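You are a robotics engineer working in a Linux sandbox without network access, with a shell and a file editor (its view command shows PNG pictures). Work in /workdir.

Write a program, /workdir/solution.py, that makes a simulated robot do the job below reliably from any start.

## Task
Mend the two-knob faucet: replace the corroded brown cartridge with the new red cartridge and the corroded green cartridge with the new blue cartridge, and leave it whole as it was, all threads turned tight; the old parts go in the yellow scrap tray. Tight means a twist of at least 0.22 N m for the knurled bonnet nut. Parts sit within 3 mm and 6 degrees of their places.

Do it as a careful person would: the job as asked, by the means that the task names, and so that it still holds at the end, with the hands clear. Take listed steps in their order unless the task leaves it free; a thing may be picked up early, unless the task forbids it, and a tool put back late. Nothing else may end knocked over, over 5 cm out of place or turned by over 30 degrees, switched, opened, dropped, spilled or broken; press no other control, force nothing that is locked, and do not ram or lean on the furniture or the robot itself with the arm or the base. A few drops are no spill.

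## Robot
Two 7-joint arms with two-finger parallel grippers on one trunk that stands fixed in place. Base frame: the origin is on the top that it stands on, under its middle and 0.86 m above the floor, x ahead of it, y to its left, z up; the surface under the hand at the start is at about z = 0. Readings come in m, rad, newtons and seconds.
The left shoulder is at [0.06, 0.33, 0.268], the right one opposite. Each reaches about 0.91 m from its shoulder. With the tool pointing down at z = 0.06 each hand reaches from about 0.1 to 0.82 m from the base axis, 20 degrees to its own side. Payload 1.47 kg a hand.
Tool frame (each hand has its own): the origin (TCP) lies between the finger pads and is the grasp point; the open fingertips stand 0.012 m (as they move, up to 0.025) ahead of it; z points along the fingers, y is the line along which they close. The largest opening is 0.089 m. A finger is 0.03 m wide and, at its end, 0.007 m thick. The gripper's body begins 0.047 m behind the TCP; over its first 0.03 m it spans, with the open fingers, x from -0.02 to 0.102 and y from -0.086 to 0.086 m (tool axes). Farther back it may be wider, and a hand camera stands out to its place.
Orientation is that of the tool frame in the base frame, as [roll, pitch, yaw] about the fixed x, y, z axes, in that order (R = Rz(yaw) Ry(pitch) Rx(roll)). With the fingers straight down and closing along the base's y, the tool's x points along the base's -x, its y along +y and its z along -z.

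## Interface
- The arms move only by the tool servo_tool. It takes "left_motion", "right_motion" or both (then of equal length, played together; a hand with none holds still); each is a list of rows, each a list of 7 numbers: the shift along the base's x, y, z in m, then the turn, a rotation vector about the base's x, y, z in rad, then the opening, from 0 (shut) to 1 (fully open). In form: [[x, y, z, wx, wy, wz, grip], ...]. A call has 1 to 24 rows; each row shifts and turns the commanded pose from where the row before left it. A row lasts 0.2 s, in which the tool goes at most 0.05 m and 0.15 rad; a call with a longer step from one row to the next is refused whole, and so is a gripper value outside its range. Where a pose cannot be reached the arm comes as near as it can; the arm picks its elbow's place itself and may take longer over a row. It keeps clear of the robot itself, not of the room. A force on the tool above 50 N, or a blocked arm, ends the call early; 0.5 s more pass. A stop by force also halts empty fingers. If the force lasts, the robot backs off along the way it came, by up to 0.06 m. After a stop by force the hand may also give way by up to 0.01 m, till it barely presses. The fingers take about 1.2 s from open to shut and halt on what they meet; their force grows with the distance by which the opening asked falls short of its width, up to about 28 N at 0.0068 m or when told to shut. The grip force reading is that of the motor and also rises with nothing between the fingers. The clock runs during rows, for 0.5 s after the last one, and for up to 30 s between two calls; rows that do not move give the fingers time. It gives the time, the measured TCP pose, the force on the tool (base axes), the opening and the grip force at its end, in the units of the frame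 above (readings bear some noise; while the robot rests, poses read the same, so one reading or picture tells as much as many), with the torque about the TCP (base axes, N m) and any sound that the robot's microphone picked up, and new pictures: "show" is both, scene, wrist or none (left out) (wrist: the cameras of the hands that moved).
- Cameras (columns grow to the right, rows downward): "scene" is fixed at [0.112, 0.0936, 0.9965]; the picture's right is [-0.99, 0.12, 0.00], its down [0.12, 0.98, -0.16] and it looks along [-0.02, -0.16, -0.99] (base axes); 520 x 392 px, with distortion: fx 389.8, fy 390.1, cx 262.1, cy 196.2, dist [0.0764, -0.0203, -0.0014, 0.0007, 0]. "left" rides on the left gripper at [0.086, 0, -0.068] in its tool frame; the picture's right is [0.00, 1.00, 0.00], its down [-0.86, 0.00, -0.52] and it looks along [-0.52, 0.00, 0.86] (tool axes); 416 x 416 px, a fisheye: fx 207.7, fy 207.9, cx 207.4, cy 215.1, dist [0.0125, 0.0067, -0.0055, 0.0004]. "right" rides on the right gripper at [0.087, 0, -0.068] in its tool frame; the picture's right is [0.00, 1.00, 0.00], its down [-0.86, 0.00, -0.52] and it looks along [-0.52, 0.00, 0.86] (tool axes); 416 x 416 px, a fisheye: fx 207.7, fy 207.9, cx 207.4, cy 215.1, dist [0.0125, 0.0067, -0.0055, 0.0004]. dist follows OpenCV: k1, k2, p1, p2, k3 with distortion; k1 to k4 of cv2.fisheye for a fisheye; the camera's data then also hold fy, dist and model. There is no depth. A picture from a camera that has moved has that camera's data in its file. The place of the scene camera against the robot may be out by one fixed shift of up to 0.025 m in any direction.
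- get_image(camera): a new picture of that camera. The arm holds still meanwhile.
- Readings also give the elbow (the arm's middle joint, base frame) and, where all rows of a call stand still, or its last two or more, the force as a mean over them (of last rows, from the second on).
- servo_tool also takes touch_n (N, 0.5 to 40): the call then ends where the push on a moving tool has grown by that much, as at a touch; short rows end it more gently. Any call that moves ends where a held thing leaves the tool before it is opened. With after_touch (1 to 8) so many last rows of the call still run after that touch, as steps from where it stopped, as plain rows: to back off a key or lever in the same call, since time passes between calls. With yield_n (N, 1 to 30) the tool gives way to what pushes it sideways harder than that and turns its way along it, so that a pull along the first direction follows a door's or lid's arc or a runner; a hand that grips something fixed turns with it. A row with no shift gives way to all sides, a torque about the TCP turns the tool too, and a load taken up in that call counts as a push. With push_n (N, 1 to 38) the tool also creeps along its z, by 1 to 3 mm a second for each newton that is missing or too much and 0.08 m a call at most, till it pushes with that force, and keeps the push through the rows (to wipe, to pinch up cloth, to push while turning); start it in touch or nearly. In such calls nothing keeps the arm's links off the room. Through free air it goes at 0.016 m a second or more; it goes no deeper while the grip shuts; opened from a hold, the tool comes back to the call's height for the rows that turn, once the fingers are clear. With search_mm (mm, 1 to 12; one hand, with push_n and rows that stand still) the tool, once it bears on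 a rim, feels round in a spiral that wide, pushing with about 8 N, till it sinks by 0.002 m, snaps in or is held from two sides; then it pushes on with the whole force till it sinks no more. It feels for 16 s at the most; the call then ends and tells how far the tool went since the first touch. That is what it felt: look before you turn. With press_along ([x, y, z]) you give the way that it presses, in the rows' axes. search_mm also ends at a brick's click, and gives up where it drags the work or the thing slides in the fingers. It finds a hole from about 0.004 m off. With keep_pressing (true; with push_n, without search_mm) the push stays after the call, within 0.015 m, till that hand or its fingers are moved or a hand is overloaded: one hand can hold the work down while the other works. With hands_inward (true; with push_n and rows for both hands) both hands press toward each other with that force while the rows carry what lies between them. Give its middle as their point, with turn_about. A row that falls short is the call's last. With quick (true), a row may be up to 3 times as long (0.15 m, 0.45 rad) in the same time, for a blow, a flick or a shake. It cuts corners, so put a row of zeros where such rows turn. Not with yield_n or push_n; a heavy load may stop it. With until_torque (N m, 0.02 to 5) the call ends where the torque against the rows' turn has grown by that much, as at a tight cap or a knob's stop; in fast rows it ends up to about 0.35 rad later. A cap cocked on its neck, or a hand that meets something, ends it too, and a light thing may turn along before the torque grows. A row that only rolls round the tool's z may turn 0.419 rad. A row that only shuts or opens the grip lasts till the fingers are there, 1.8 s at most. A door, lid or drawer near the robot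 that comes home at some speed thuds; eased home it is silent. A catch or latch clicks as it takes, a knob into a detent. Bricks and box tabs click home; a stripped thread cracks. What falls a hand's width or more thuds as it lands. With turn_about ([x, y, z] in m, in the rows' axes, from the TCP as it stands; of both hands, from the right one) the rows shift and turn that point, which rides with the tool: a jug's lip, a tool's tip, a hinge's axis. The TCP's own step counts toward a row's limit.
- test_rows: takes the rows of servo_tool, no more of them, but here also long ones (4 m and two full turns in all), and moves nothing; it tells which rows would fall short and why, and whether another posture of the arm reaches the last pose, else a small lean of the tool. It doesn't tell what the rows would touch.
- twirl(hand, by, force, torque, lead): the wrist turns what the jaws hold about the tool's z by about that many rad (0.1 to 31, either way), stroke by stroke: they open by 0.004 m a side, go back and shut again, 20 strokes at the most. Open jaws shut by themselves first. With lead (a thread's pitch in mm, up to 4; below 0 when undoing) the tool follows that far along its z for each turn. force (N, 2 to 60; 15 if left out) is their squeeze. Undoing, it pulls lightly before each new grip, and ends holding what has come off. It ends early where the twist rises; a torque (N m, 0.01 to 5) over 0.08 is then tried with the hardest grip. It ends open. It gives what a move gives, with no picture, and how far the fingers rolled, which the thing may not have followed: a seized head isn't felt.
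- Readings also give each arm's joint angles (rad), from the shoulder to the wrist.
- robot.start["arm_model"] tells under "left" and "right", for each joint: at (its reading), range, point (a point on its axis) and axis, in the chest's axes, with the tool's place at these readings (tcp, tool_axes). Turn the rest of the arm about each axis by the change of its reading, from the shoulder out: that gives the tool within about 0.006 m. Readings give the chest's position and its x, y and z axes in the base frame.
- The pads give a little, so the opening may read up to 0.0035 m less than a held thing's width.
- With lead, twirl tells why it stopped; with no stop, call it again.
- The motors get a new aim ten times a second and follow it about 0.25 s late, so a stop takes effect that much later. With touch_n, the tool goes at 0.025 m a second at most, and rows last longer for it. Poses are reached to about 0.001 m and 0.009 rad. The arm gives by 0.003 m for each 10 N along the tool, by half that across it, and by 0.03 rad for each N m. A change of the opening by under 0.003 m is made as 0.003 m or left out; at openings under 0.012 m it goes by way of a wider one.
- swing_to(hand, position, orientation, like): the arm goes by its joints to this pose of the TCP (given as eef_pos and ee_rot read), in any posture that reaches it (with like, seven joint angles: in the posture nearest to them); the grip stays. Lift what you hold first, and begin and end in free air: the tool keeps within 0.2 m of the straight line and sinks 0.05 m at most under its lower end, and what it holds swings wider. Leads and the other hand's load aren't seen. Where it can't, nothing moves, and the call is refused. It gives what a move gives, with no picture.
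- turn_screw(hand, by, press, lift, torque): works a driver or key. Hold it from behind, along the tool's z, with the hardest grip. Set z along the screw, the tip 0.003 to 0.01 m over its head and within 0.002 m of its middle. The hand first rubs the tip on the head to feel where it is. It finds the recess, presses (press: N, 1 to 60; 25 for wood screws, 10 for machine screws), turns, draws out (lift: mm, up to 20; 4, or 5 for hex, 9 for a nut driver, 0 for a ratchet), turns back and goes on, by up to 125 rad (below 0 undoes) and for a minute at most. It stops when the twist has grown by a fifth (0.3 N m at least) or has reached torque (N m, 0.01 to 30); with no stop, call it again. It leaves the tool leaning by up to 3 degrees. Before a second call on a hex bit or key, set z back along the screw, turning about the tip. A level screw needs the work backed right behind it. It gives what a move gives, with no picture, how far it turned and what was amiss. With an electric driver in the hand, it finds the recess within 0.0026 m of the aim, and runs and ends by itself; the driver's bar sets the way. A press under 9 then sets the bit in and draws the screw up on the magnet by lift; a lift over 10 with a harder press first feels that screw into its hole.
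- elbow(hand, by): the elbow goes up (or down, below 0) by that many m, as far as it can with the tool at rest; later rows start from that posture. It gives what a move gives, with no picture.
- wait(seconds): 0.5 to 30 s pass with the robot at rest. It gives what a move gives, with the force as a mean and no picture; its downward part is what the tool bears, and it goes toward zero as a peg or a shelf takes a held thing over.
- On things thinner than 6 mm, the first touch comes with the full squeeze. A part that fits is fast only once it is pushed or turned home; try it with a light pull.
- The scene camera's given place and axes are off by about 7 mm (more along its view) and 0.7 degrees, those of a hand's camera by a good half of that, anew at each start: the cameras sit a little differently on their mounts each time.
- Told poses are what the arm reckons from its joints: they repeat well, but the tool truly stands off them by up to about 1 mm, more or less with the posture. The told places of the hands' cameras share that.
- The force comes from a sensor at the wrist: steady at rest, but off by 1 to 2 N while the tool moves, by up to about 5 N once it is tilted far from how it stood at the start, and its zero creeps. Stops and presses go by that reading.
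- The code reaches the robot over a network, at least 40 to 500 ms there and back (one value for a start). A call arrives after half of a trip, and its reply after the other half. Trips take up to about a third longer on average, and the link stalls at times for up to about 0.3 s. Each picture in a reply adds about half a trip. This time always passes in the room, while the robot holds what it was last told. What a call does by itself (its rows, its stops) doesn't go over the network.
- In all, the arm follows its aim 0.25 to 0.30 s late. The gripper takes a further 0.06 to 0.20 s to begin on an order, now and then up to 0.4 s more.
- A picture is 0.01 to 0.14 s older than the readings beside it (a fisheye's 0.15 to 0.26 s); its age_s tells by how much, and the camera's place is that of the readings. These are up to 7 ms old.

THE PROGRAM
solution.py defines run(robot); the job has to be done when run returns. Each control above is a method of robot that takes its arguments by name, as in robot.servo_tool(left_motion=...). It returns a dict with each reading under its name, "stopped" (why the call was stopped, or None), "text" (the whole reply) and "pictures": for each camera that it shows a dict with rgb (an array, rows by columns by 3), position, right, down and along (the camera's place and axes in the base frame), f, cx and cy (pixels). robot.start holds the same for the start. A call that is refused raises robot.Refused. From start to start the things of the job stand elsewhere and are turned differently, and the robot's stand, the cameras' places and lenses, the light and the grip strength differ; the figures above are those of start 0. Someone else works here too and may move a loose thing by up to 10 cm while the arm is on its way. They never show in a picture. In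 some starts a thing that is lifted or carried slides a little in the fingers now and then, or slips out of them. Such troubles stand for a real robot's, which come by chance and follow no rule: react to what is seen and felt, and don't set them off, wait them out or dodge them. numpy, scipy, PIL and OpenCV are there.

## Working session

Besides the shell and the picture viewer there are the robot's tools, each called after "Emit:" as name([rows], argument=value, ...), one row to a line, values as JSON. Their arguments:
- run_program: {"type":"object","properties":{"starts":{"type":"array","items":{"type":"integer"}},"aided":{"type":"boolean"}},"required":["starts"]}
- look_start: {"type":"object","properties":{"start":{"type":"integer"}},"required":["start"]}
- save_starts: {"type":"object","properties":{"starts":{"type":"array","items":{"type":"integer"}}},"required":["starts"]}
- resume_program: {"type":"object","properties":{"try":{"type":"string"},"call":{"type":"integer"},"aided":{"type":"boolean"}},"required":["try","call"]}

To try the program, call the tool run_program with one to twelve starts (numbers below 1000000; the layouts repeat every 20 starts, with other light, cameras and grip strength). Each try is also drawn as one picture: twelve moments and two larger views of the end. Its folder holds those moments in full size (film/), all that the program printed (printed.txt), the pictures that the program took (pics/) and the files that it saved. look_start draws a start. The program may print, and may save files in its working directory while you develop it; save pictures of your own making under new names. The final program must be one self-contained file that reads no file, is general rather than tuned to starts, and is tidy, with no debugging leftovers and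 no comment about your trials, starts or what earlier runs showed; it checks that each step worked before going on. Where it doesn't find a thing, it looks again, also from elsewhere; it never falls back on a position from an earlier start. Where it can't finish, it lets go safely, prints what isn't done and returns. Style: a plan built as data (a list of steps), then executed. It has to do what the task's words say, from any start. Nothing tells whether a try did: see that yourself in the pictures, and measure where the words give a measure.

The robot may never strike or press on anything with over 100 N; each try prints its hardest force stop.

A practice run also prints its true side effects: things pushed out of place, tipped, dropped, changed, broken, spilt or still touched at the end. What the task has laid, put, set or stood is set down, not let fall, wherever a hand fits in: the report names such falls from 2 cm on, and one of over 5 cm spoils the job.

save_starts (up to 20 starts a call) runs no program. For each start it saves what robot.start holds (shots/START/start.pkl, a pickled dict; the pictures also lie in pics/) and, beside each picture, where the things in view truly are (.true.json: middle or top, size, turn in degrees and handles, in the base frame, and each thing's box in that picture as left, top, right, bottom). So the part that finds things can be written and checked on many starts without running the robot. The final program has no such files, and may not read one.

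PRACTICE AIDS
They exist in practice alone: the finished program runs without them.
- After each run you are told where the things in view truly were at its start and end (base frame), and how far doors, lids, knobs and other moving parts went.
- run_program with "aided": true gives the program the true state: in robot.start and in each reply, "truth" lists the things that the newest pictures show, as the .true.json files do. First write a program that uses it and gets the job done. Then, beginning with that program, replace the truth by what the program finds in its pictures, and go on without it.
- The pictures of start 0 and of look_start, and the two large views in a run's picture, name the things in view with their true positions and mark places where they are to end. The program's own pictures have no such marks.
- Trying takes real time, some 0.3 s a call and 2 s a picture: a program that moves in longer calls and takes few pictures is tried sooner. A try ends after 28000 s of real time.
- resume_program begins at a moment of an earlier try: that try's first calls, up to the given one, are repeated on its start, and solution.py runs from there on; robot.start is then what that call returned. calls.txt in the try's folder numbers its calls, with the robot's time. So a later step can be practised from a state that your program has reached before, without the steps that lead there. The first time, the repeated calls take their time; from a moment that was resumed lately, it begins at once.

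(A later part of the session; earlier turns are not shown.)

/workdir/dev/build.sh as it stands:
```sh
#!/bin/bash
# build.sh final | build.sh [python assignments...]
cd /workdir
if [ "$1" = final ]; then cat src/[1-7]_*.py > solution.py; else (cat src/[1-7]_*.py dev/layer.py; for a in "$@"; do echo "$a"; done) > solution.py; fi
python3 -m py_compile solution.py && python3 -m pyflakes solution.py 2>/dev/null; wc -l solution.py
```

Emit:
run_program(starts=[84,88,100,101,102,105], aided=true)

```text
start 84: the program ran to its end; ended at 1709 s after 1258 calls; force stops 0; side effects: none; picture: runs/051_start84/film.png
truly, at the start (base frame, m): new red cartridge middle [0.423, -0.151, 0.026], turned -87.0 degrees; new blue cartridge middle [0.149, -0.223, 0.01], turned -89.0 degrees; chrome spout cover middle [0.301, -0.03, 0.096], turned -90.0 degrees; red faucet knob middle [0.335, 0.021, 0.106], turned -90.0 degrees; blue faucet knob middle [0.335, -0.081, 0.106], turned -90.0 degrees; scrap top [0.345, 0.178, 0.016], turned -90.0 degrees; brush washer key middle [0.46, -0.17, 0.038], slid to -0.0 (shut 0.0, open 0.003); yellow scrap tray middle [0.345, 0.178, 0.023], turned -90.0 degrees; faucet body middle [0.335, -0.03, 0.045], turned -90.0 degrees; shaker start key middle [0.46, 0.015, 0.035], slid to -0.0 (shut 0.0, open 0.003); shaker cradle middle [0.505, -0.002, 0.049], turned to -0.0 degrees (shut 0.0, open 8.0); brush washer middle [0.513, -0.19, 0.073], turned -90.0 degrees; rechargeable battery middle [0.536, -0.046, 0.058], turned 0.0 degrees; faucet repair board middle [0.295, -0.03, 0.02], turned -90.0 degrees; nail lamp timer key middle [0.498, 0.388, 0.086], slid to -0.0 (shut 0.0, open 0.003); battery charger middle [0.543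, 0.15, 0.024], turned -90.0 degrees
truly, at the end (base frame, m): new red cartridge middle [0.334, 0.023, 0.082], turned 45.0 degrees; new blue cartridge middle [0.335, -0.079, 0.082], turned -162.0 degrees; chrome spout cover middle [0.301, -0.029, 0.096], turned -90.0 degrees; red faucet knob middle [0.334, 0.023, 0.106], turned -88.0 degrees; blue faucet knob middle [0.335, -0.079, 0.106], turned -90.0 degrees; corroded brown cartridge middle [0.356, 0.153, 0.046], turned -90.0 degrees; corroded green cartridge middle [0.354, 0.204, 0.046], turned -90.0 degrees; scrap top [0.343, 0.18, 0.016], turned -90.0 degrees; beaker middle [0.26, -0.52, 0.043], turned 0.0 degrees; flosser wand middle [0.471, -0.54, 0.126], turned -90.0 degrees; gel nail swatch middle [0.272, 0.43, 0.004], turned 0.0 degrees; gel nail swatch middle [0.272, 0.37, 0.004], turned 0.0 degrees; flosser switch middle [0.492, -0.485, 0.038], turned to -0.0 degrees (shut 0.0, open 50.0); wax pot middle [0.55, 0.574, 0.089], turned -90.0 degrees; nail lamp timer key middle [0.498, 0.388, 0.086], slid to -0.0 (shut 0.0, open 0.003); wax warmer middle [0.547, 0.59, 0.057], turned -90.0 degrees
truly, parts that move: brush washer key slides from 0 (shut) to 3 (open) mm: -0 at the start, -0 to -0 on the way, -0 at the end; shaker start key slides from 0 (shut) to 3 (open) mm: -0 at the start, -0 to -0 on the way, -0 at the end; shaker cradle turns from 0 (shut) to 8 (open) degrees: -0 at the start, -0 to -0 on the way, -0 at the end; nail lamp timer key slides from 0 (shut) to 3 (open) mm: -0 at the start, -0 to -0 on the way, -0 at the end; flosser switch turns from 0 (shut) to 50 (open) degrees: -0 at the start, -0 to -0 on the way, -0 at the end; charger switch turns from 0 (shut) to 50 (open) degrees: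 -0 at the start, -0 to -0 on the way, -0 at the end; wax warmer lid turns from 0 (shut) to 105 (open) degrees: -0 at the start, -0 to -0 on the way, -0 at the end; wax warmer dial turns from 0 (shut) to 200 (open) degrees: 0 at the start, 0 to 0 on the way, 0 at the end
The faucet is mended.

start 88: the program ran to its end; ended at 1496 s after 1142 calls; force stops 0; side effects: none; picture: runs/051_start88/film.png
truly, at the start (base frame, m): new red cartridge middle [0.27, -0.218, 0.042], turned 121.0 degrees; new blue cartridge middle [0.307, -0.145, 0.042], turned 18.0 degrees; chrome spout cover middle [0.301, -0.03, 0.096], turned -90.0 degrees; red faucet knob middle [0.335, 0.021, 0.106], turned -90.0 degrees; blue faucet knob middle [0.335, -0.081, 0.106], turned -90.0 degrees; scrap top [0.345, 0.178, 0.016], turned -90.0 degrees; faucet body middle [0.335, -0.03, 0.045], turned -90.0 degrees; shaker start key middle [0.46, 0.015, 0.035], slid to -0.0 (shut 0.0, open 0.003); shaker cradle middle [0.505, -0.002, 0.049], turned to -0.0 degrees (shut 0.0, open 8.0); brush washer key middle [0.46, -0.17, 0.038], slid to -0.0 (shut 0.0, open 0.003); yellow scrap tray middle [0.345, 0.178, 0.023], turned -90.0 degrees; rechargeable battery middle [0.536, -0.046, 0.058], turned 0.0 degrees; brush washer middle [0.513, -0.19, 0.073], turned -90.0 degrees; polish shaker middle [0.498, -0.01, 0.03], turned -90.0 degrees; faucet repair board middle [0.295, -0.03, 0.02], turned -90.0 degrees; battery charger middle [0.543, 0.15, 0.024], turned -90.0 degrees
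truly, at the end (base frame, m): new blue cartridge middle [0.338, -0.08, 0.082], turned 19.0 degrees; chrome spout cover middle [0.304, -0.03, 0.096], turned -89.0 degrees; red faucet knob middle [0.336, 0.022, 0.106], turned -91.0 degrees; blue faucet knob middle [0.337, -0.08, 0.106], turned -89.0 degrees; corroded brown cartridge middle [0.359, 0.154, 0.046], turned -91.0 degrees; corroded green cartridge middle [0.358, 0.204, 0.046], turned -90.0 degrees; scrap top [0.347, 0.179, 0.016], turned -90.0 degrees; beaker middle [0.26, -0.52, 0.043], turned 0.0 degrees; flosser wand middle [0.471, -0.54, 0.126], turned -90.0 degrees; gel nail swatch middle [0.272, 0.37, 0.004], turned 0.0 degrees; flosser switch middle [0.492, -0.485, 0.038], turned to -0.0 degrees (shut 0.0, open 50.0); nail lamp timer key middle [0.498, 0.388, 0.086], slid to -0.0 (shut 0.0, open 0.003); wax warmer middle [0.547, 0.59, 0.057], turned -90.0 degrees; water flosser middle [0.551, -0.51, 0.088], turned -90.0 degrees; gel nail swatch middle [0.272, 0.31, 0.004], turned 0.0 degrees; nail lamp middle [0.483, 0.36, 0.042], turned -90.0 degrees
truly, parts that move: shaker start key slides from 0 (shut) to 3 (open) mm: -0 at the start, -0 to -0 on the way, -0 at the end; shaker cradle turns from 0 (shut) to 8 (open) degrees: -0 at the start, -0 to -0 on the way, -0 at the end; brush washer key slides from 0 (shut) to 3 (open) mm: -0 at the start, -0 to -0 on the way, -0 at the end; flosser switch turns from 0 (shut) to 50 (open) degrees: -0 at the start, -0 to -0 on the way, -0 at the end; nail lamp timer key slides from 0 (shut) to 3 (open) mm: -0 at the start, -0 to -0 on the way, -0 at the end; charger switch turns from 0 (shut) to 50 (open) degrees: -0 at the start, -0 to -0 on the way,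 -0 at the end; wax warmer lid turns from 0 (shut) to 105 (open) degrees: -0 at the start, -0 to -0 on the way, -0 at the end; wax warmer dial turns from 0 (shut) to 200 (open) degrees: 0 at the start, 0 to 0 on the way, 0 at the end
The faucet is mended.

start 100: the program ran to its end; ended at 1657 s after 1094 calls; force stops 0; side effects: none; picture: runs/051_start100/film.png
truly, at the start (base frame, m): new red cartridge middle [0.096, -0.238, 0.01], turned -89.0 degrees; new blue cartridge middle [0.134, -0.143, 0.03], turned 150.0 degrees; chrome spout cover middle [0.251, 0.02, 0.096], turned -90.0 degrees; red faucet knob middle [0.285, 0.071, 0.106], turned -90.0 degrees; blue faucet knob middle [0.285, -0.031, 0.106], turned -90.0 degrees; scrap top [0.295, 0.228, 0.016], turned -90.0 degrees; brush washer key middle [0.41, -0.12, 0.038], slid to -0.0 (shut 0.0, open 0.003); brush washer middle [0.463, -0.14, 0.073], turned -90.0 degrees; rechargeable battery middle [0.486, 0.004, 0.058], turned 0.0 degrees; faucet body middle [0.285, 0.02, 0.045], turned -90.0 degrees; shaker start key middle [0.41, 0.065, 0.035], slid to -0.0 (shut 0.0, open 0.003); shaker cradle middle [0.455, 0.048, 0.049], turned to -0.0 degrees (shut 0.0, open 8.0); yellow scrap tray middle [0.295, 0.228, 0.023], turned -90.0 degrees; charger switch middle [0.465, 0.24, 0.027], turned to -0.0 degrees (shut 0.0, open 50.0); polish shaker middle [0.448, 0.04, 0.03], turned -90.0 degrees; toothbrush dock plug middle [0.676, -0.24, 0.192], turned -90.0 degrees
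truly, at the end (base frame, m): new red cartridge middle [0.287, 0.07, 0.082], turned 133.0 degrees; new blue cartridge middle [0.287, -0.032, 0.082], turned 121.0 degrees; chrome spout cover middle [0.253, 0.02, 0.096], turned -89.0 degrees; knurled bonnet nut middle [0.286, 0.07, 0.075], turned -3.0 degrees; knurled bonnet nut middle [0.287, -0.032, 0.075], turned -92.0 degrees; red faucet knob middle [0.286, 0.07, 0.106], turned -87.0 degrees; blue faucet knob middle [0.287, -0.032, 0.106], turned -90.0 degrees; corroded brown cartridge middle [0.308, 0.198, 0.046], turned -91.0 degrees; corroded green cartridge middle [0.308, 0.254, 0.046], turned -92.0 degrees; scrap top [0.296, 0.228, 0.016], turned -90.0 degrees; flosser wand middle [0.421, -0.49, 0.126], turned -90.0 degrees; beaker middle [0.21, -0.47, 0.043], turned 0.0 degrees; gel nail swatch middle [0.222, 0.48, 0.004], turned 0.0 degrees; nail lamp timer key middle [0.448, 0.438, 0.086], slid to -0.0 (shut 0.0, open 0.003); wax pot middle [0.5, 0.624, 0.089], turned -90.0 degrees; gel nail swatch middle [0.222, 0.42, 0.004], turned 0.0 degrees
truly, parts that move: brush washer key slides from 0 (shut) to 3 (open) mm: -0 at the start, -0 to -0 on the way, -0 at the end; shaker start key slides from 0 (shut) to 3 (open) mm: -0 at the start, -0 to -0 on the way, -0 at the end; shaker cradle turns from 0 (shut) to 8 (open) degrees: -0 at the start, -0 to -0 on the way, -0 at the end; charger switch turns from 0 (shut) to 50 (open) degrees: -0 at the start, -0 to -0 on the way, -0 at the end; flosser switch turns from 0 (shut) to 50 (open) degrees: -0 at the start, -0 to -0 on the way, -0 at the end; nail lamp timer key slides from 0 (shut) to 3 (open) mm: -0 at the start, -0 to -0 on the way, -0 at the end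; wax warmer lid turns from 0 (shut) to 105 (open) degrees: -0 at the start, -0 to -0 on the way, -0 at the end; wax warmer dial turns from 0 (shut) to 200 (open) degrees: 0 at the start, 0 to 0 on the way, 0 at the end
The faucet is mended.

start 101: the program ran to its end; ended at 1396 s after 1133 calls; force stops 0; side effects: none; picture: runs/051_start101/film.png
truly, at the start (base frame, m): new red cartridge middle [0.185, -0.2, 0.03], turned -44.0 degrees; new blue cartridge middle [0.147, -0.135, 0.01], turned 90.0 degrees; chrome spout cover middle [0.301, 0.07, 0.096], turned -90.0 degrees; red faucet knob middle [0.335, 0.121, 0.106], turned -90.0 degrees; blue faucet knob middle [0.335, 0.019, 0.106], turned -90.0 degrees; scrap top [0.345, 0.278, 0.016], turned -90.0 degrees; face mask box middle [0.625, -0.078, 0.545], turned -95.0 degrees; brush washer key middle [0.46, -0.07, 0.038], slid to -0.0 (shut 0.0, open 0.003); faucet body middle [0.335, 0.07, 0.045], turned -90.0 degrees; yellow scrap tray middle [0.345, 0.278, 0.023], turned -90.0 degrees; brush washer middle [0.513, -0.09, 0.073], turned -90.0 degrees; rechargeable battery middle [0.536, 0.054, 0.058], turned 0.0 degrees; shaker start key middle [0.46, 0.115, 0.035], slid to -0.0 (shut 0.0, open 0.003); shaker cradle middle [0.505, 0.098, 0.049], turned to -0.0 degrees (shut 0.0, open 8.0); toothbrush dock plug middle [0.726, -0.19, 0.192], turned -90.0 degrees; faucet repair board middle [0.295, 0.07, 0.02], turned -90.0 degrees
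truly, at the end (base frame, m): chrome spout cover middle [0.303, 0.067, 0.096], turned -91.0 degrees; red faucet knob middle [0.337, 0.119, 0.106], turned -89.0 degrees; blue faucet knob middle [0.336, 0.017, 0.106], turned -94.0 degrees; corroded brown cartridge middle [0.358, 0.249, 0.046], turned -61.0 degrees; corroded green cartridge middle [0.358, 0.301, 0.046], turned -61.0 degrees; scrap top [0.347, 0.277, 0.016], turned -90.0 degrees; gel nail swatch middle [0.272, 0.53, 0.004], turned 0.0 degrees; beaker middle [0.26, -0.42, 0.043], turned 0.0 degrees; gel nail swatch middle [0.272, 0.47, 0.004], turned 0.0 degrees; nail lamp timer key middle [0.498, 0.488, 0.086], slid to -0.0 (shut 0.0, open 0.003); gel nail swatch middle [0.272, 0.41, 0.004], turned 0.0 degrees; flosser wand middle [0.471, -0.44, 0.126], turned -90.0 degrees; nail lamp middle [0.483, 0.46, 0.042], turned -90.0 degrees; wax pot middle [0.55, 0.674, 0.089], turned -90.0 degrees; flosser switch middle [0.492, -0.385, 0.038], turned to -0.0 degrees (shut 0.0, open 50.0); wax warmer middle [0.547, 0.69, 0.057], turned -90.0 degrees
truly, parts that move: brush washer key slides from 0 (shut) to 3 (open) mm: -0 at the start, -0 to -0 on the way, -0 at the end; shaker start key slides from 0 (shut) to 3 (open) mm: -0 at the start, -0 to -0 on the way, -0 at the end; shaker cradle turns from 0 (shut) to 8 (open) degrees: -0 at the start, -0 to -0 on the way, -0 at the end; charger switch turns from 0 (shut) to 50 (open) degrees: -0 at the start, -0 to -0 on the way, -0 at the end; flosser switch turns from 0 (shut) to 50 (open) degrees: -0 at the start, -0 to -0 on the way, -0 at the end; nail lamp timer key slides from 0 (shut) to 3 (open) mm: -0 at the start, -0 to -0 on the way, -0 at the end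; wax warmer dial turns from 0 (shut) to 200 (open) degrees: 0 at the start, 0 to 0 on the way, 0 at the end; wax warmer lid turns from 0 (shut) to 105 (open) degrees: -0 at the start, -0 to -0 on the way, -0 at the end
The faucet is mended.

start 102: the program ran to its end; ended at 1743 s after 1273 calls; force stops 0; side effects: none; picture: runs/051_start102/film.png
truly, at the start (base frame, m): new red cartridge middle [0.223, -0.198, 0.042], turned 151.0 degrees; new blue cartridge middle [0.13, -0.163, 0.03], turned 102.0 degrees; chrome spout cover middle [0.251, 0.07, 0.096], turned -90.0 degrees; red faucet knob middle [0.285, 0.121, 0.106], turned -90.0 degrees; blue faucet knob middle [0.285, 0.019, 0.106], turned -90.0 degrees; scrap top [0.259, 0.217, 0.016], turned -7.0 degrees; brush washer key middle [0.41, -0.07, 0.038], slid to -0.0 (shut 0.0, open 0.003); brush washer middle [0.463, -0.09, 0.073], turned -90.0 degrees; shaker start key middle [0.41, 0.115, 0.035], slid to -0.0 (shut 0.0, open 0.003); shaker cradle middle [0.455, 0.098, 0.049], turned to -0.0 degrees (shut 0.0, open 8.0); faucet body middle [0.285, 0.07, 0.045], turned -90.0 degrees; rechargeable battery middle [0.486, 0.054, 0.058], turned 0.0 degrees; toothbrush dock plug middle [0.676, -0.19, 0.192], turned -90.0 degrees; yellow scrap tray middle [0.259, 0.217, 0.023], turned -7.0 degrees; polish shaker middle [0.448, 0.09, 0.03], turned -90.0 degrees; water flosser plug middle [0.676, -0.25, 0.192], turned -90.0 degrees
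truly, at the end (base frame, m): chrome spout cover middle [0.254, 0.067, 0.096], turned -90.0 degrees; red faucet knob middle [0.288, 0.119, 0.106], turned -91.0 degrees; blue faucet knob middle [0.287, 0.017, 0.106], turned -91.0 degrees; corroded brown cartridge middle [0.288, 0.199, 0.046], turned -90.0 degrees; corroded green cartridge middle [0.232, 0.208, 0.046], turned -31.0 degrees; scrap top [0.261, 0.216, 0.016], turned -7.0 degrees; nail lamp timer key middle [0.448, 0.488, 0.086], slid to -0.0 (shut 0.0, open 0.003); flosser wand middle [0.421, -0.44, 0.126], turned -90.0 degrees; beaker middle [0.21, -0.42, 0.043], turned 0.0 degrees; gel nail swatch middle [0.222, 0.47, 0.004], turned 0.0 degrees; gel nail swatch middle [0.222, 0.41, 0.004], turned 0.0 degrees; wax pot middle [0.5, 0.674, 0.089], turned -90.0 degrees; nail lamp middle [0.433, 0.46, 0.042], turned -90.0 degrees; flosser switch middle [0.442, -0.385, 0.038], turned to -0.0 degrees (shut 0.0, open 50.0); wax warmer middle [0.497, 0.69, 0.057], turned -90.0 degrees; water flosser middle [0.501, -0.41, 0.088], turned -90.0 degrees
truly, parts that move: brush washer key slides from 0 (shut) to 3 (open) mm: -0 at the start, -0 to -0 on the way, -0 at the end; shaker start key slides from 0 (shut) to 3 (open) mm: -0 at the start, -0 to -0 on the way, -0 at the end; shaker cradle turns from 0 (shut) to 8 (open) degrees: -0 at the start, -0 to -0 on the way, -0 at the end; charger switch turns from 0 (shut) to 50 (open) degrees: -0 at the start, -0 to -0 on the way, -0 at the end; flosser switch turns from 0 (shut) to 50 (open) degrees: -0 at the start, -0 to -0 on the way, -0 at the end; nail lamp timer key slides from 0 (shut) to 3 (open) mm: -0 at the start, -0 to -0 on the way, -0 at the end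; wax warmer lid turns from 0 (shut) to 105 (open) degrees: -0 at the start, -0 to -0 on the way, -0 at the end; wax warmer dial turns from 0 (shut) to 200 (open) degrees: 0 at the start, 0 to 0 on the way, 0 at the end
The faucet is mended.

start 105: the program ran to its end; ended at 1497 s after 1144 calls; force stops 0; side effects: none; picture: runs/051_start105/film.png
truly, at the start (base frame, m): new red cartridge middle [0.243, -0.296, 0.01], turned 8.0 degrees; new blue cartridge middle [0.22, -0.14, 0.042], turned -144.0 degrees; chrome spout cover middle [0.251, 0.02, 0.096], turned -90.0 degrees; red faucet knob middle [0.285, 0.071, 0.106], turned -90.0 degrees; blue faucet knob middle [0.285, -0.031, 0.106], turned -90.0 degrees; scrap top [0.161, 0.01, 0.016], turned 6.0 degrees; shaker cradle middle [0.455, 0.048, 0.049], turned to -0.0 degrees (shut 0.0, open 8.0); shaker start key middle [0.41, 0.065, 0.035], slid to -0.0 (shut 0.0, open 0.003); rechargeable battery middle [0.486, 0.004, 0.058], turned 0.0 degrees; faucet body middle [0.285, 0.02, 0.045], turned -90.0 degrees; polish shaker middle [0.448, 0.04, 0.03], turned -90.0 degrees; brush washer plug middle [0.676, 0.16, 0.192], turned -90.0 degrees; battery charger plug middle [0.676, 0.22, 0.192], turned -90.0 degrees; brush washer key middle [0.41, -0.12, 0.038], slid to -0.0 (shut 0.0, open 0.003); battery charger middle [0.493, 0.2, 0.024], turned -90.0 degrees; faucet repair board middle [0.245, 0.02, 0.02], turned -90.0 degrees
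truly, at the end (base frame, m): chrome spout cover middle [0.253, 0.019, 0.096], turned -90.0 degrees; red faucet knob middle [0.287, 0.07, 0.106], turned -90.0 degrees; blue faucet knob middle [0.286, -0.032, 0.106], turned -90.0 degrees; corroded brown cartridge middle [0.191, -0.001, 0.046], turned -91.0 degrees; corroded green cartridge middle [0.137, 0.019, 0.046], turned 0.0 degrees; scrap top [0.163, 0.009, 0.016], turned 6.0 degrees; flosser wand middle [0.421, -0.49, 0.126], turned -90.0 degrees; beaker middle [0.21, -0.47, 0.043], turned 0.0 degrees; nail lamp timer key middle [0.448, 0.438, 0.086], slid to -0.0 (shut 0.0, open 0.003); wax pot middle [0.5, 0.624, 0.089], turned -90.0 degrees; gel nail swatch middle [0.222, 0.42, 0.004], turned 0.0 degrees; flosser switch middle [0.442, -0.435, 0.038], turned to -0.0 degrees (shut 0.0, open 50.0); wax warmer middle [0.497, 0.64, 0.057], turned -90.0 degrees; gel nail swatch middle [0.222, 0.36, 0.004], turned 0.0 degrees; nail lamp middle [0.433, 0.41, 0.042], turned -90.0 degrees; water flosser middle [0.501, -0.46, 0.088], turned -90.0 degrees
truly, parts that move: shaker cradle turns from 0 (shut) to 8 (open) degrees: -0 at the start, -0 to -0 on the way, -0 at the end; shaker start key slides from 0 (shut) to 3 (open) mm: -0 at the start, -0 to -0 on the way, -0 at the end; brush washer key slides from 0 (shut) to 3 (open) mm: -0 at the start, -0 to -0 on the way, -0 at the end; flosser switch turns from 0 (shut) to 50 (open) degrees: -0 at the start, -0 to -0 on the way, -0 at the end; nail lamp timer key slides from 0 (shut) to 3 (open) mm: -0 at the start, -0 to -0 on the way, -0 at the end; wax warmer lid turns from 0 (shut) to 105 (open) degrees: -0 at the start, -0 to -0 on the way, -0 at the end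; wax warmer dial turns from 0 (shut) to 200 (open) degrees: 0 at the start, 0 to 0 on the way, 0 at the end; charger switch turns from 0 (shut) to 50 (open) degrees: -0 at the start, -0 to -0 on the way, -0 at the end
The faucet is mended.
```

```bash
cd /workdir; for r in runs/051_*; do echo "== $r"; cat $r/printed.txt | head -12; grep -E "< (gauge|tighten|press|is_fast)" $r/log.txt | sed 's/^ *//' | tr '\n' ';' | cut -c1-700; echo; grep -c GLIDE $r/log.txt; grep -E "TROUBLE" $r/log.txt | sort | uniq -c; done
```

```text
== runs/051_start100
The faucet is mended.
< gauge [-0.0001, 0.0];< gauge [-0.0001, 0.0001];< press (0.0002, False);< tighten 0.59;< press (0.0006, False);< tighten 0.39;< press (0.0001, True);< press (0.0002, True);

0
== runs/051_start101
The faucet is mended.
< gauge [-0.0001, 0.0];< gauge [-0.0001, 0.0002];< press (0.0008, False);< tighten 0.62;< press (0.0007, False);< tighten 0.72;< press (0.0002, True);< press (0.0003, True);

0
== runs/051_start102
The faucet is mended.
< gauge [-0.0002, 0.0];< gauge [-0.0002, -0.0004];< press (0.001, False);< tighten 0.53;< press (0.0007, False);< tighten 0.72;< press (0.0003, True);< press (-0.0001, True);

0
      1      TROUBLE the brown cartridge does not come off
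      1      TROUBLE the green cartridge does not come off
== runs/051_start105
The faucet is mended.
< gauge [0.0002, 0.0];< gauge [0.0002, 0.0001];< press (0.0006, False);< tighten 0.68;< press (0.0005, False);< tighten 0.37;< press (0.0002, True);< press (-0.0001, True);

0
      1      TROUBLE the green cartridge does not come off
== runs/051_start84
The faucet is mended.
< gauge [0.0003, 0.0];< gauge [0.0003, 0.0];< press (0.0003, False);< tighten 0.5;< press (0.0004, False);< tighten 0.67;< press (0.0001, True);< press (0.0002, True);

1
      1      TROUBLE the brown cartridge does not come off
== runs/051_start88
The faucet is mended.
< gauge [0.0027, 0.0];< gauge [0.0027, -0.0003];< press (0.001, False);< tighten 0.51;< press (0.0001, False);< tighten 0.39;< press (0.0003, True);< press (0.0, True);

0
      1      TROUBLE the brown cartridge does not come off
```

View /workdir/runs/051_start84/film.png

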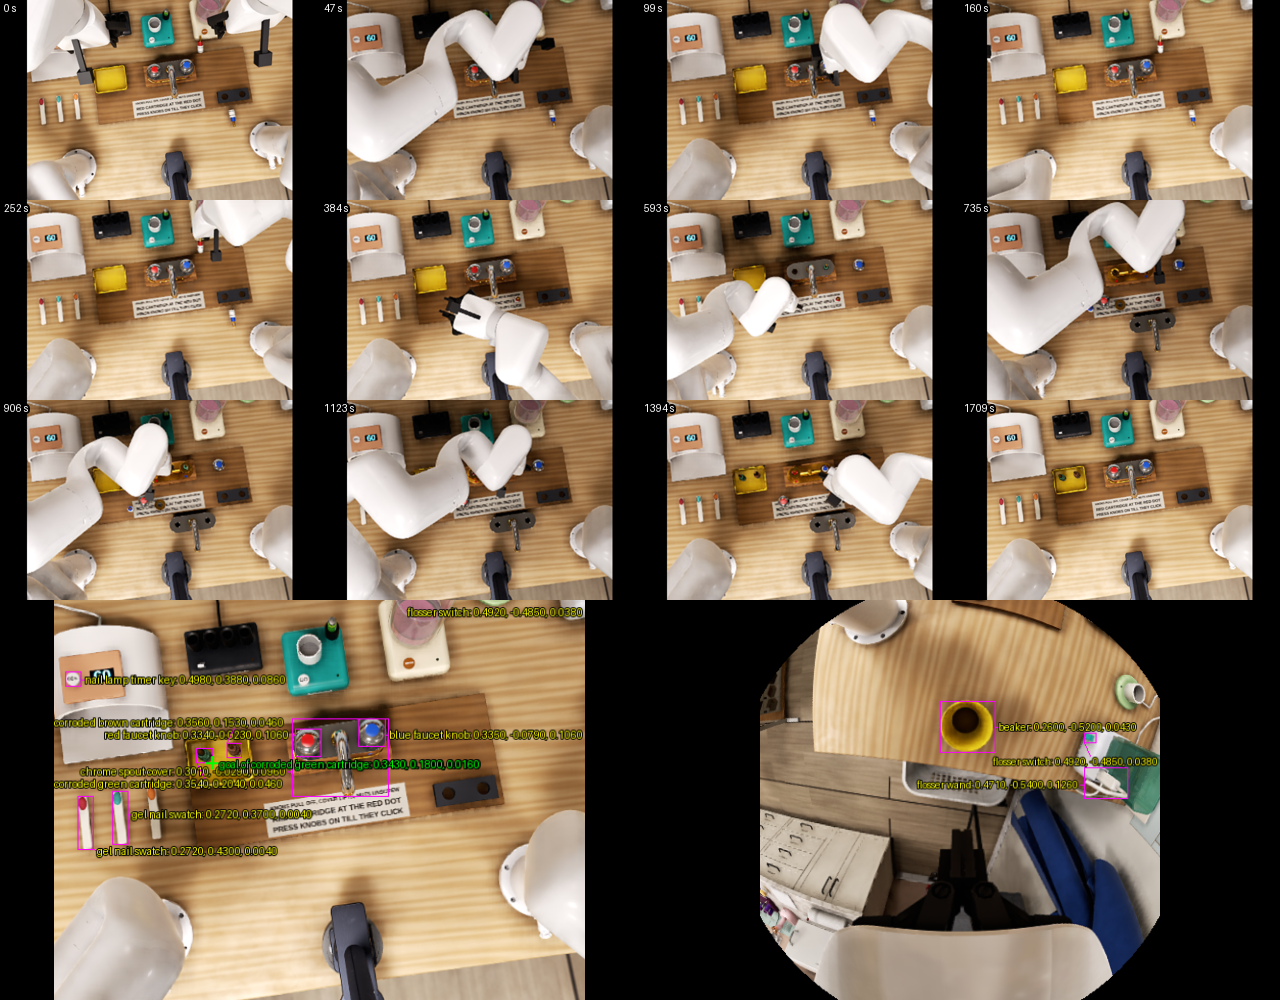

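```bash
cd /workdir && grep -il "crack" runs/*/log.txt | head; cp -r src /tmp/src_051 && dev/build.sh final && grep -nE "open\(|pickle|truth|import os|TODO|start [0-9]" solution.py; md5sum solution.py
```

```text
1847 solution.py
c5cbd31386fca3e7e8d8c4ec925c5f38  solution.py
```

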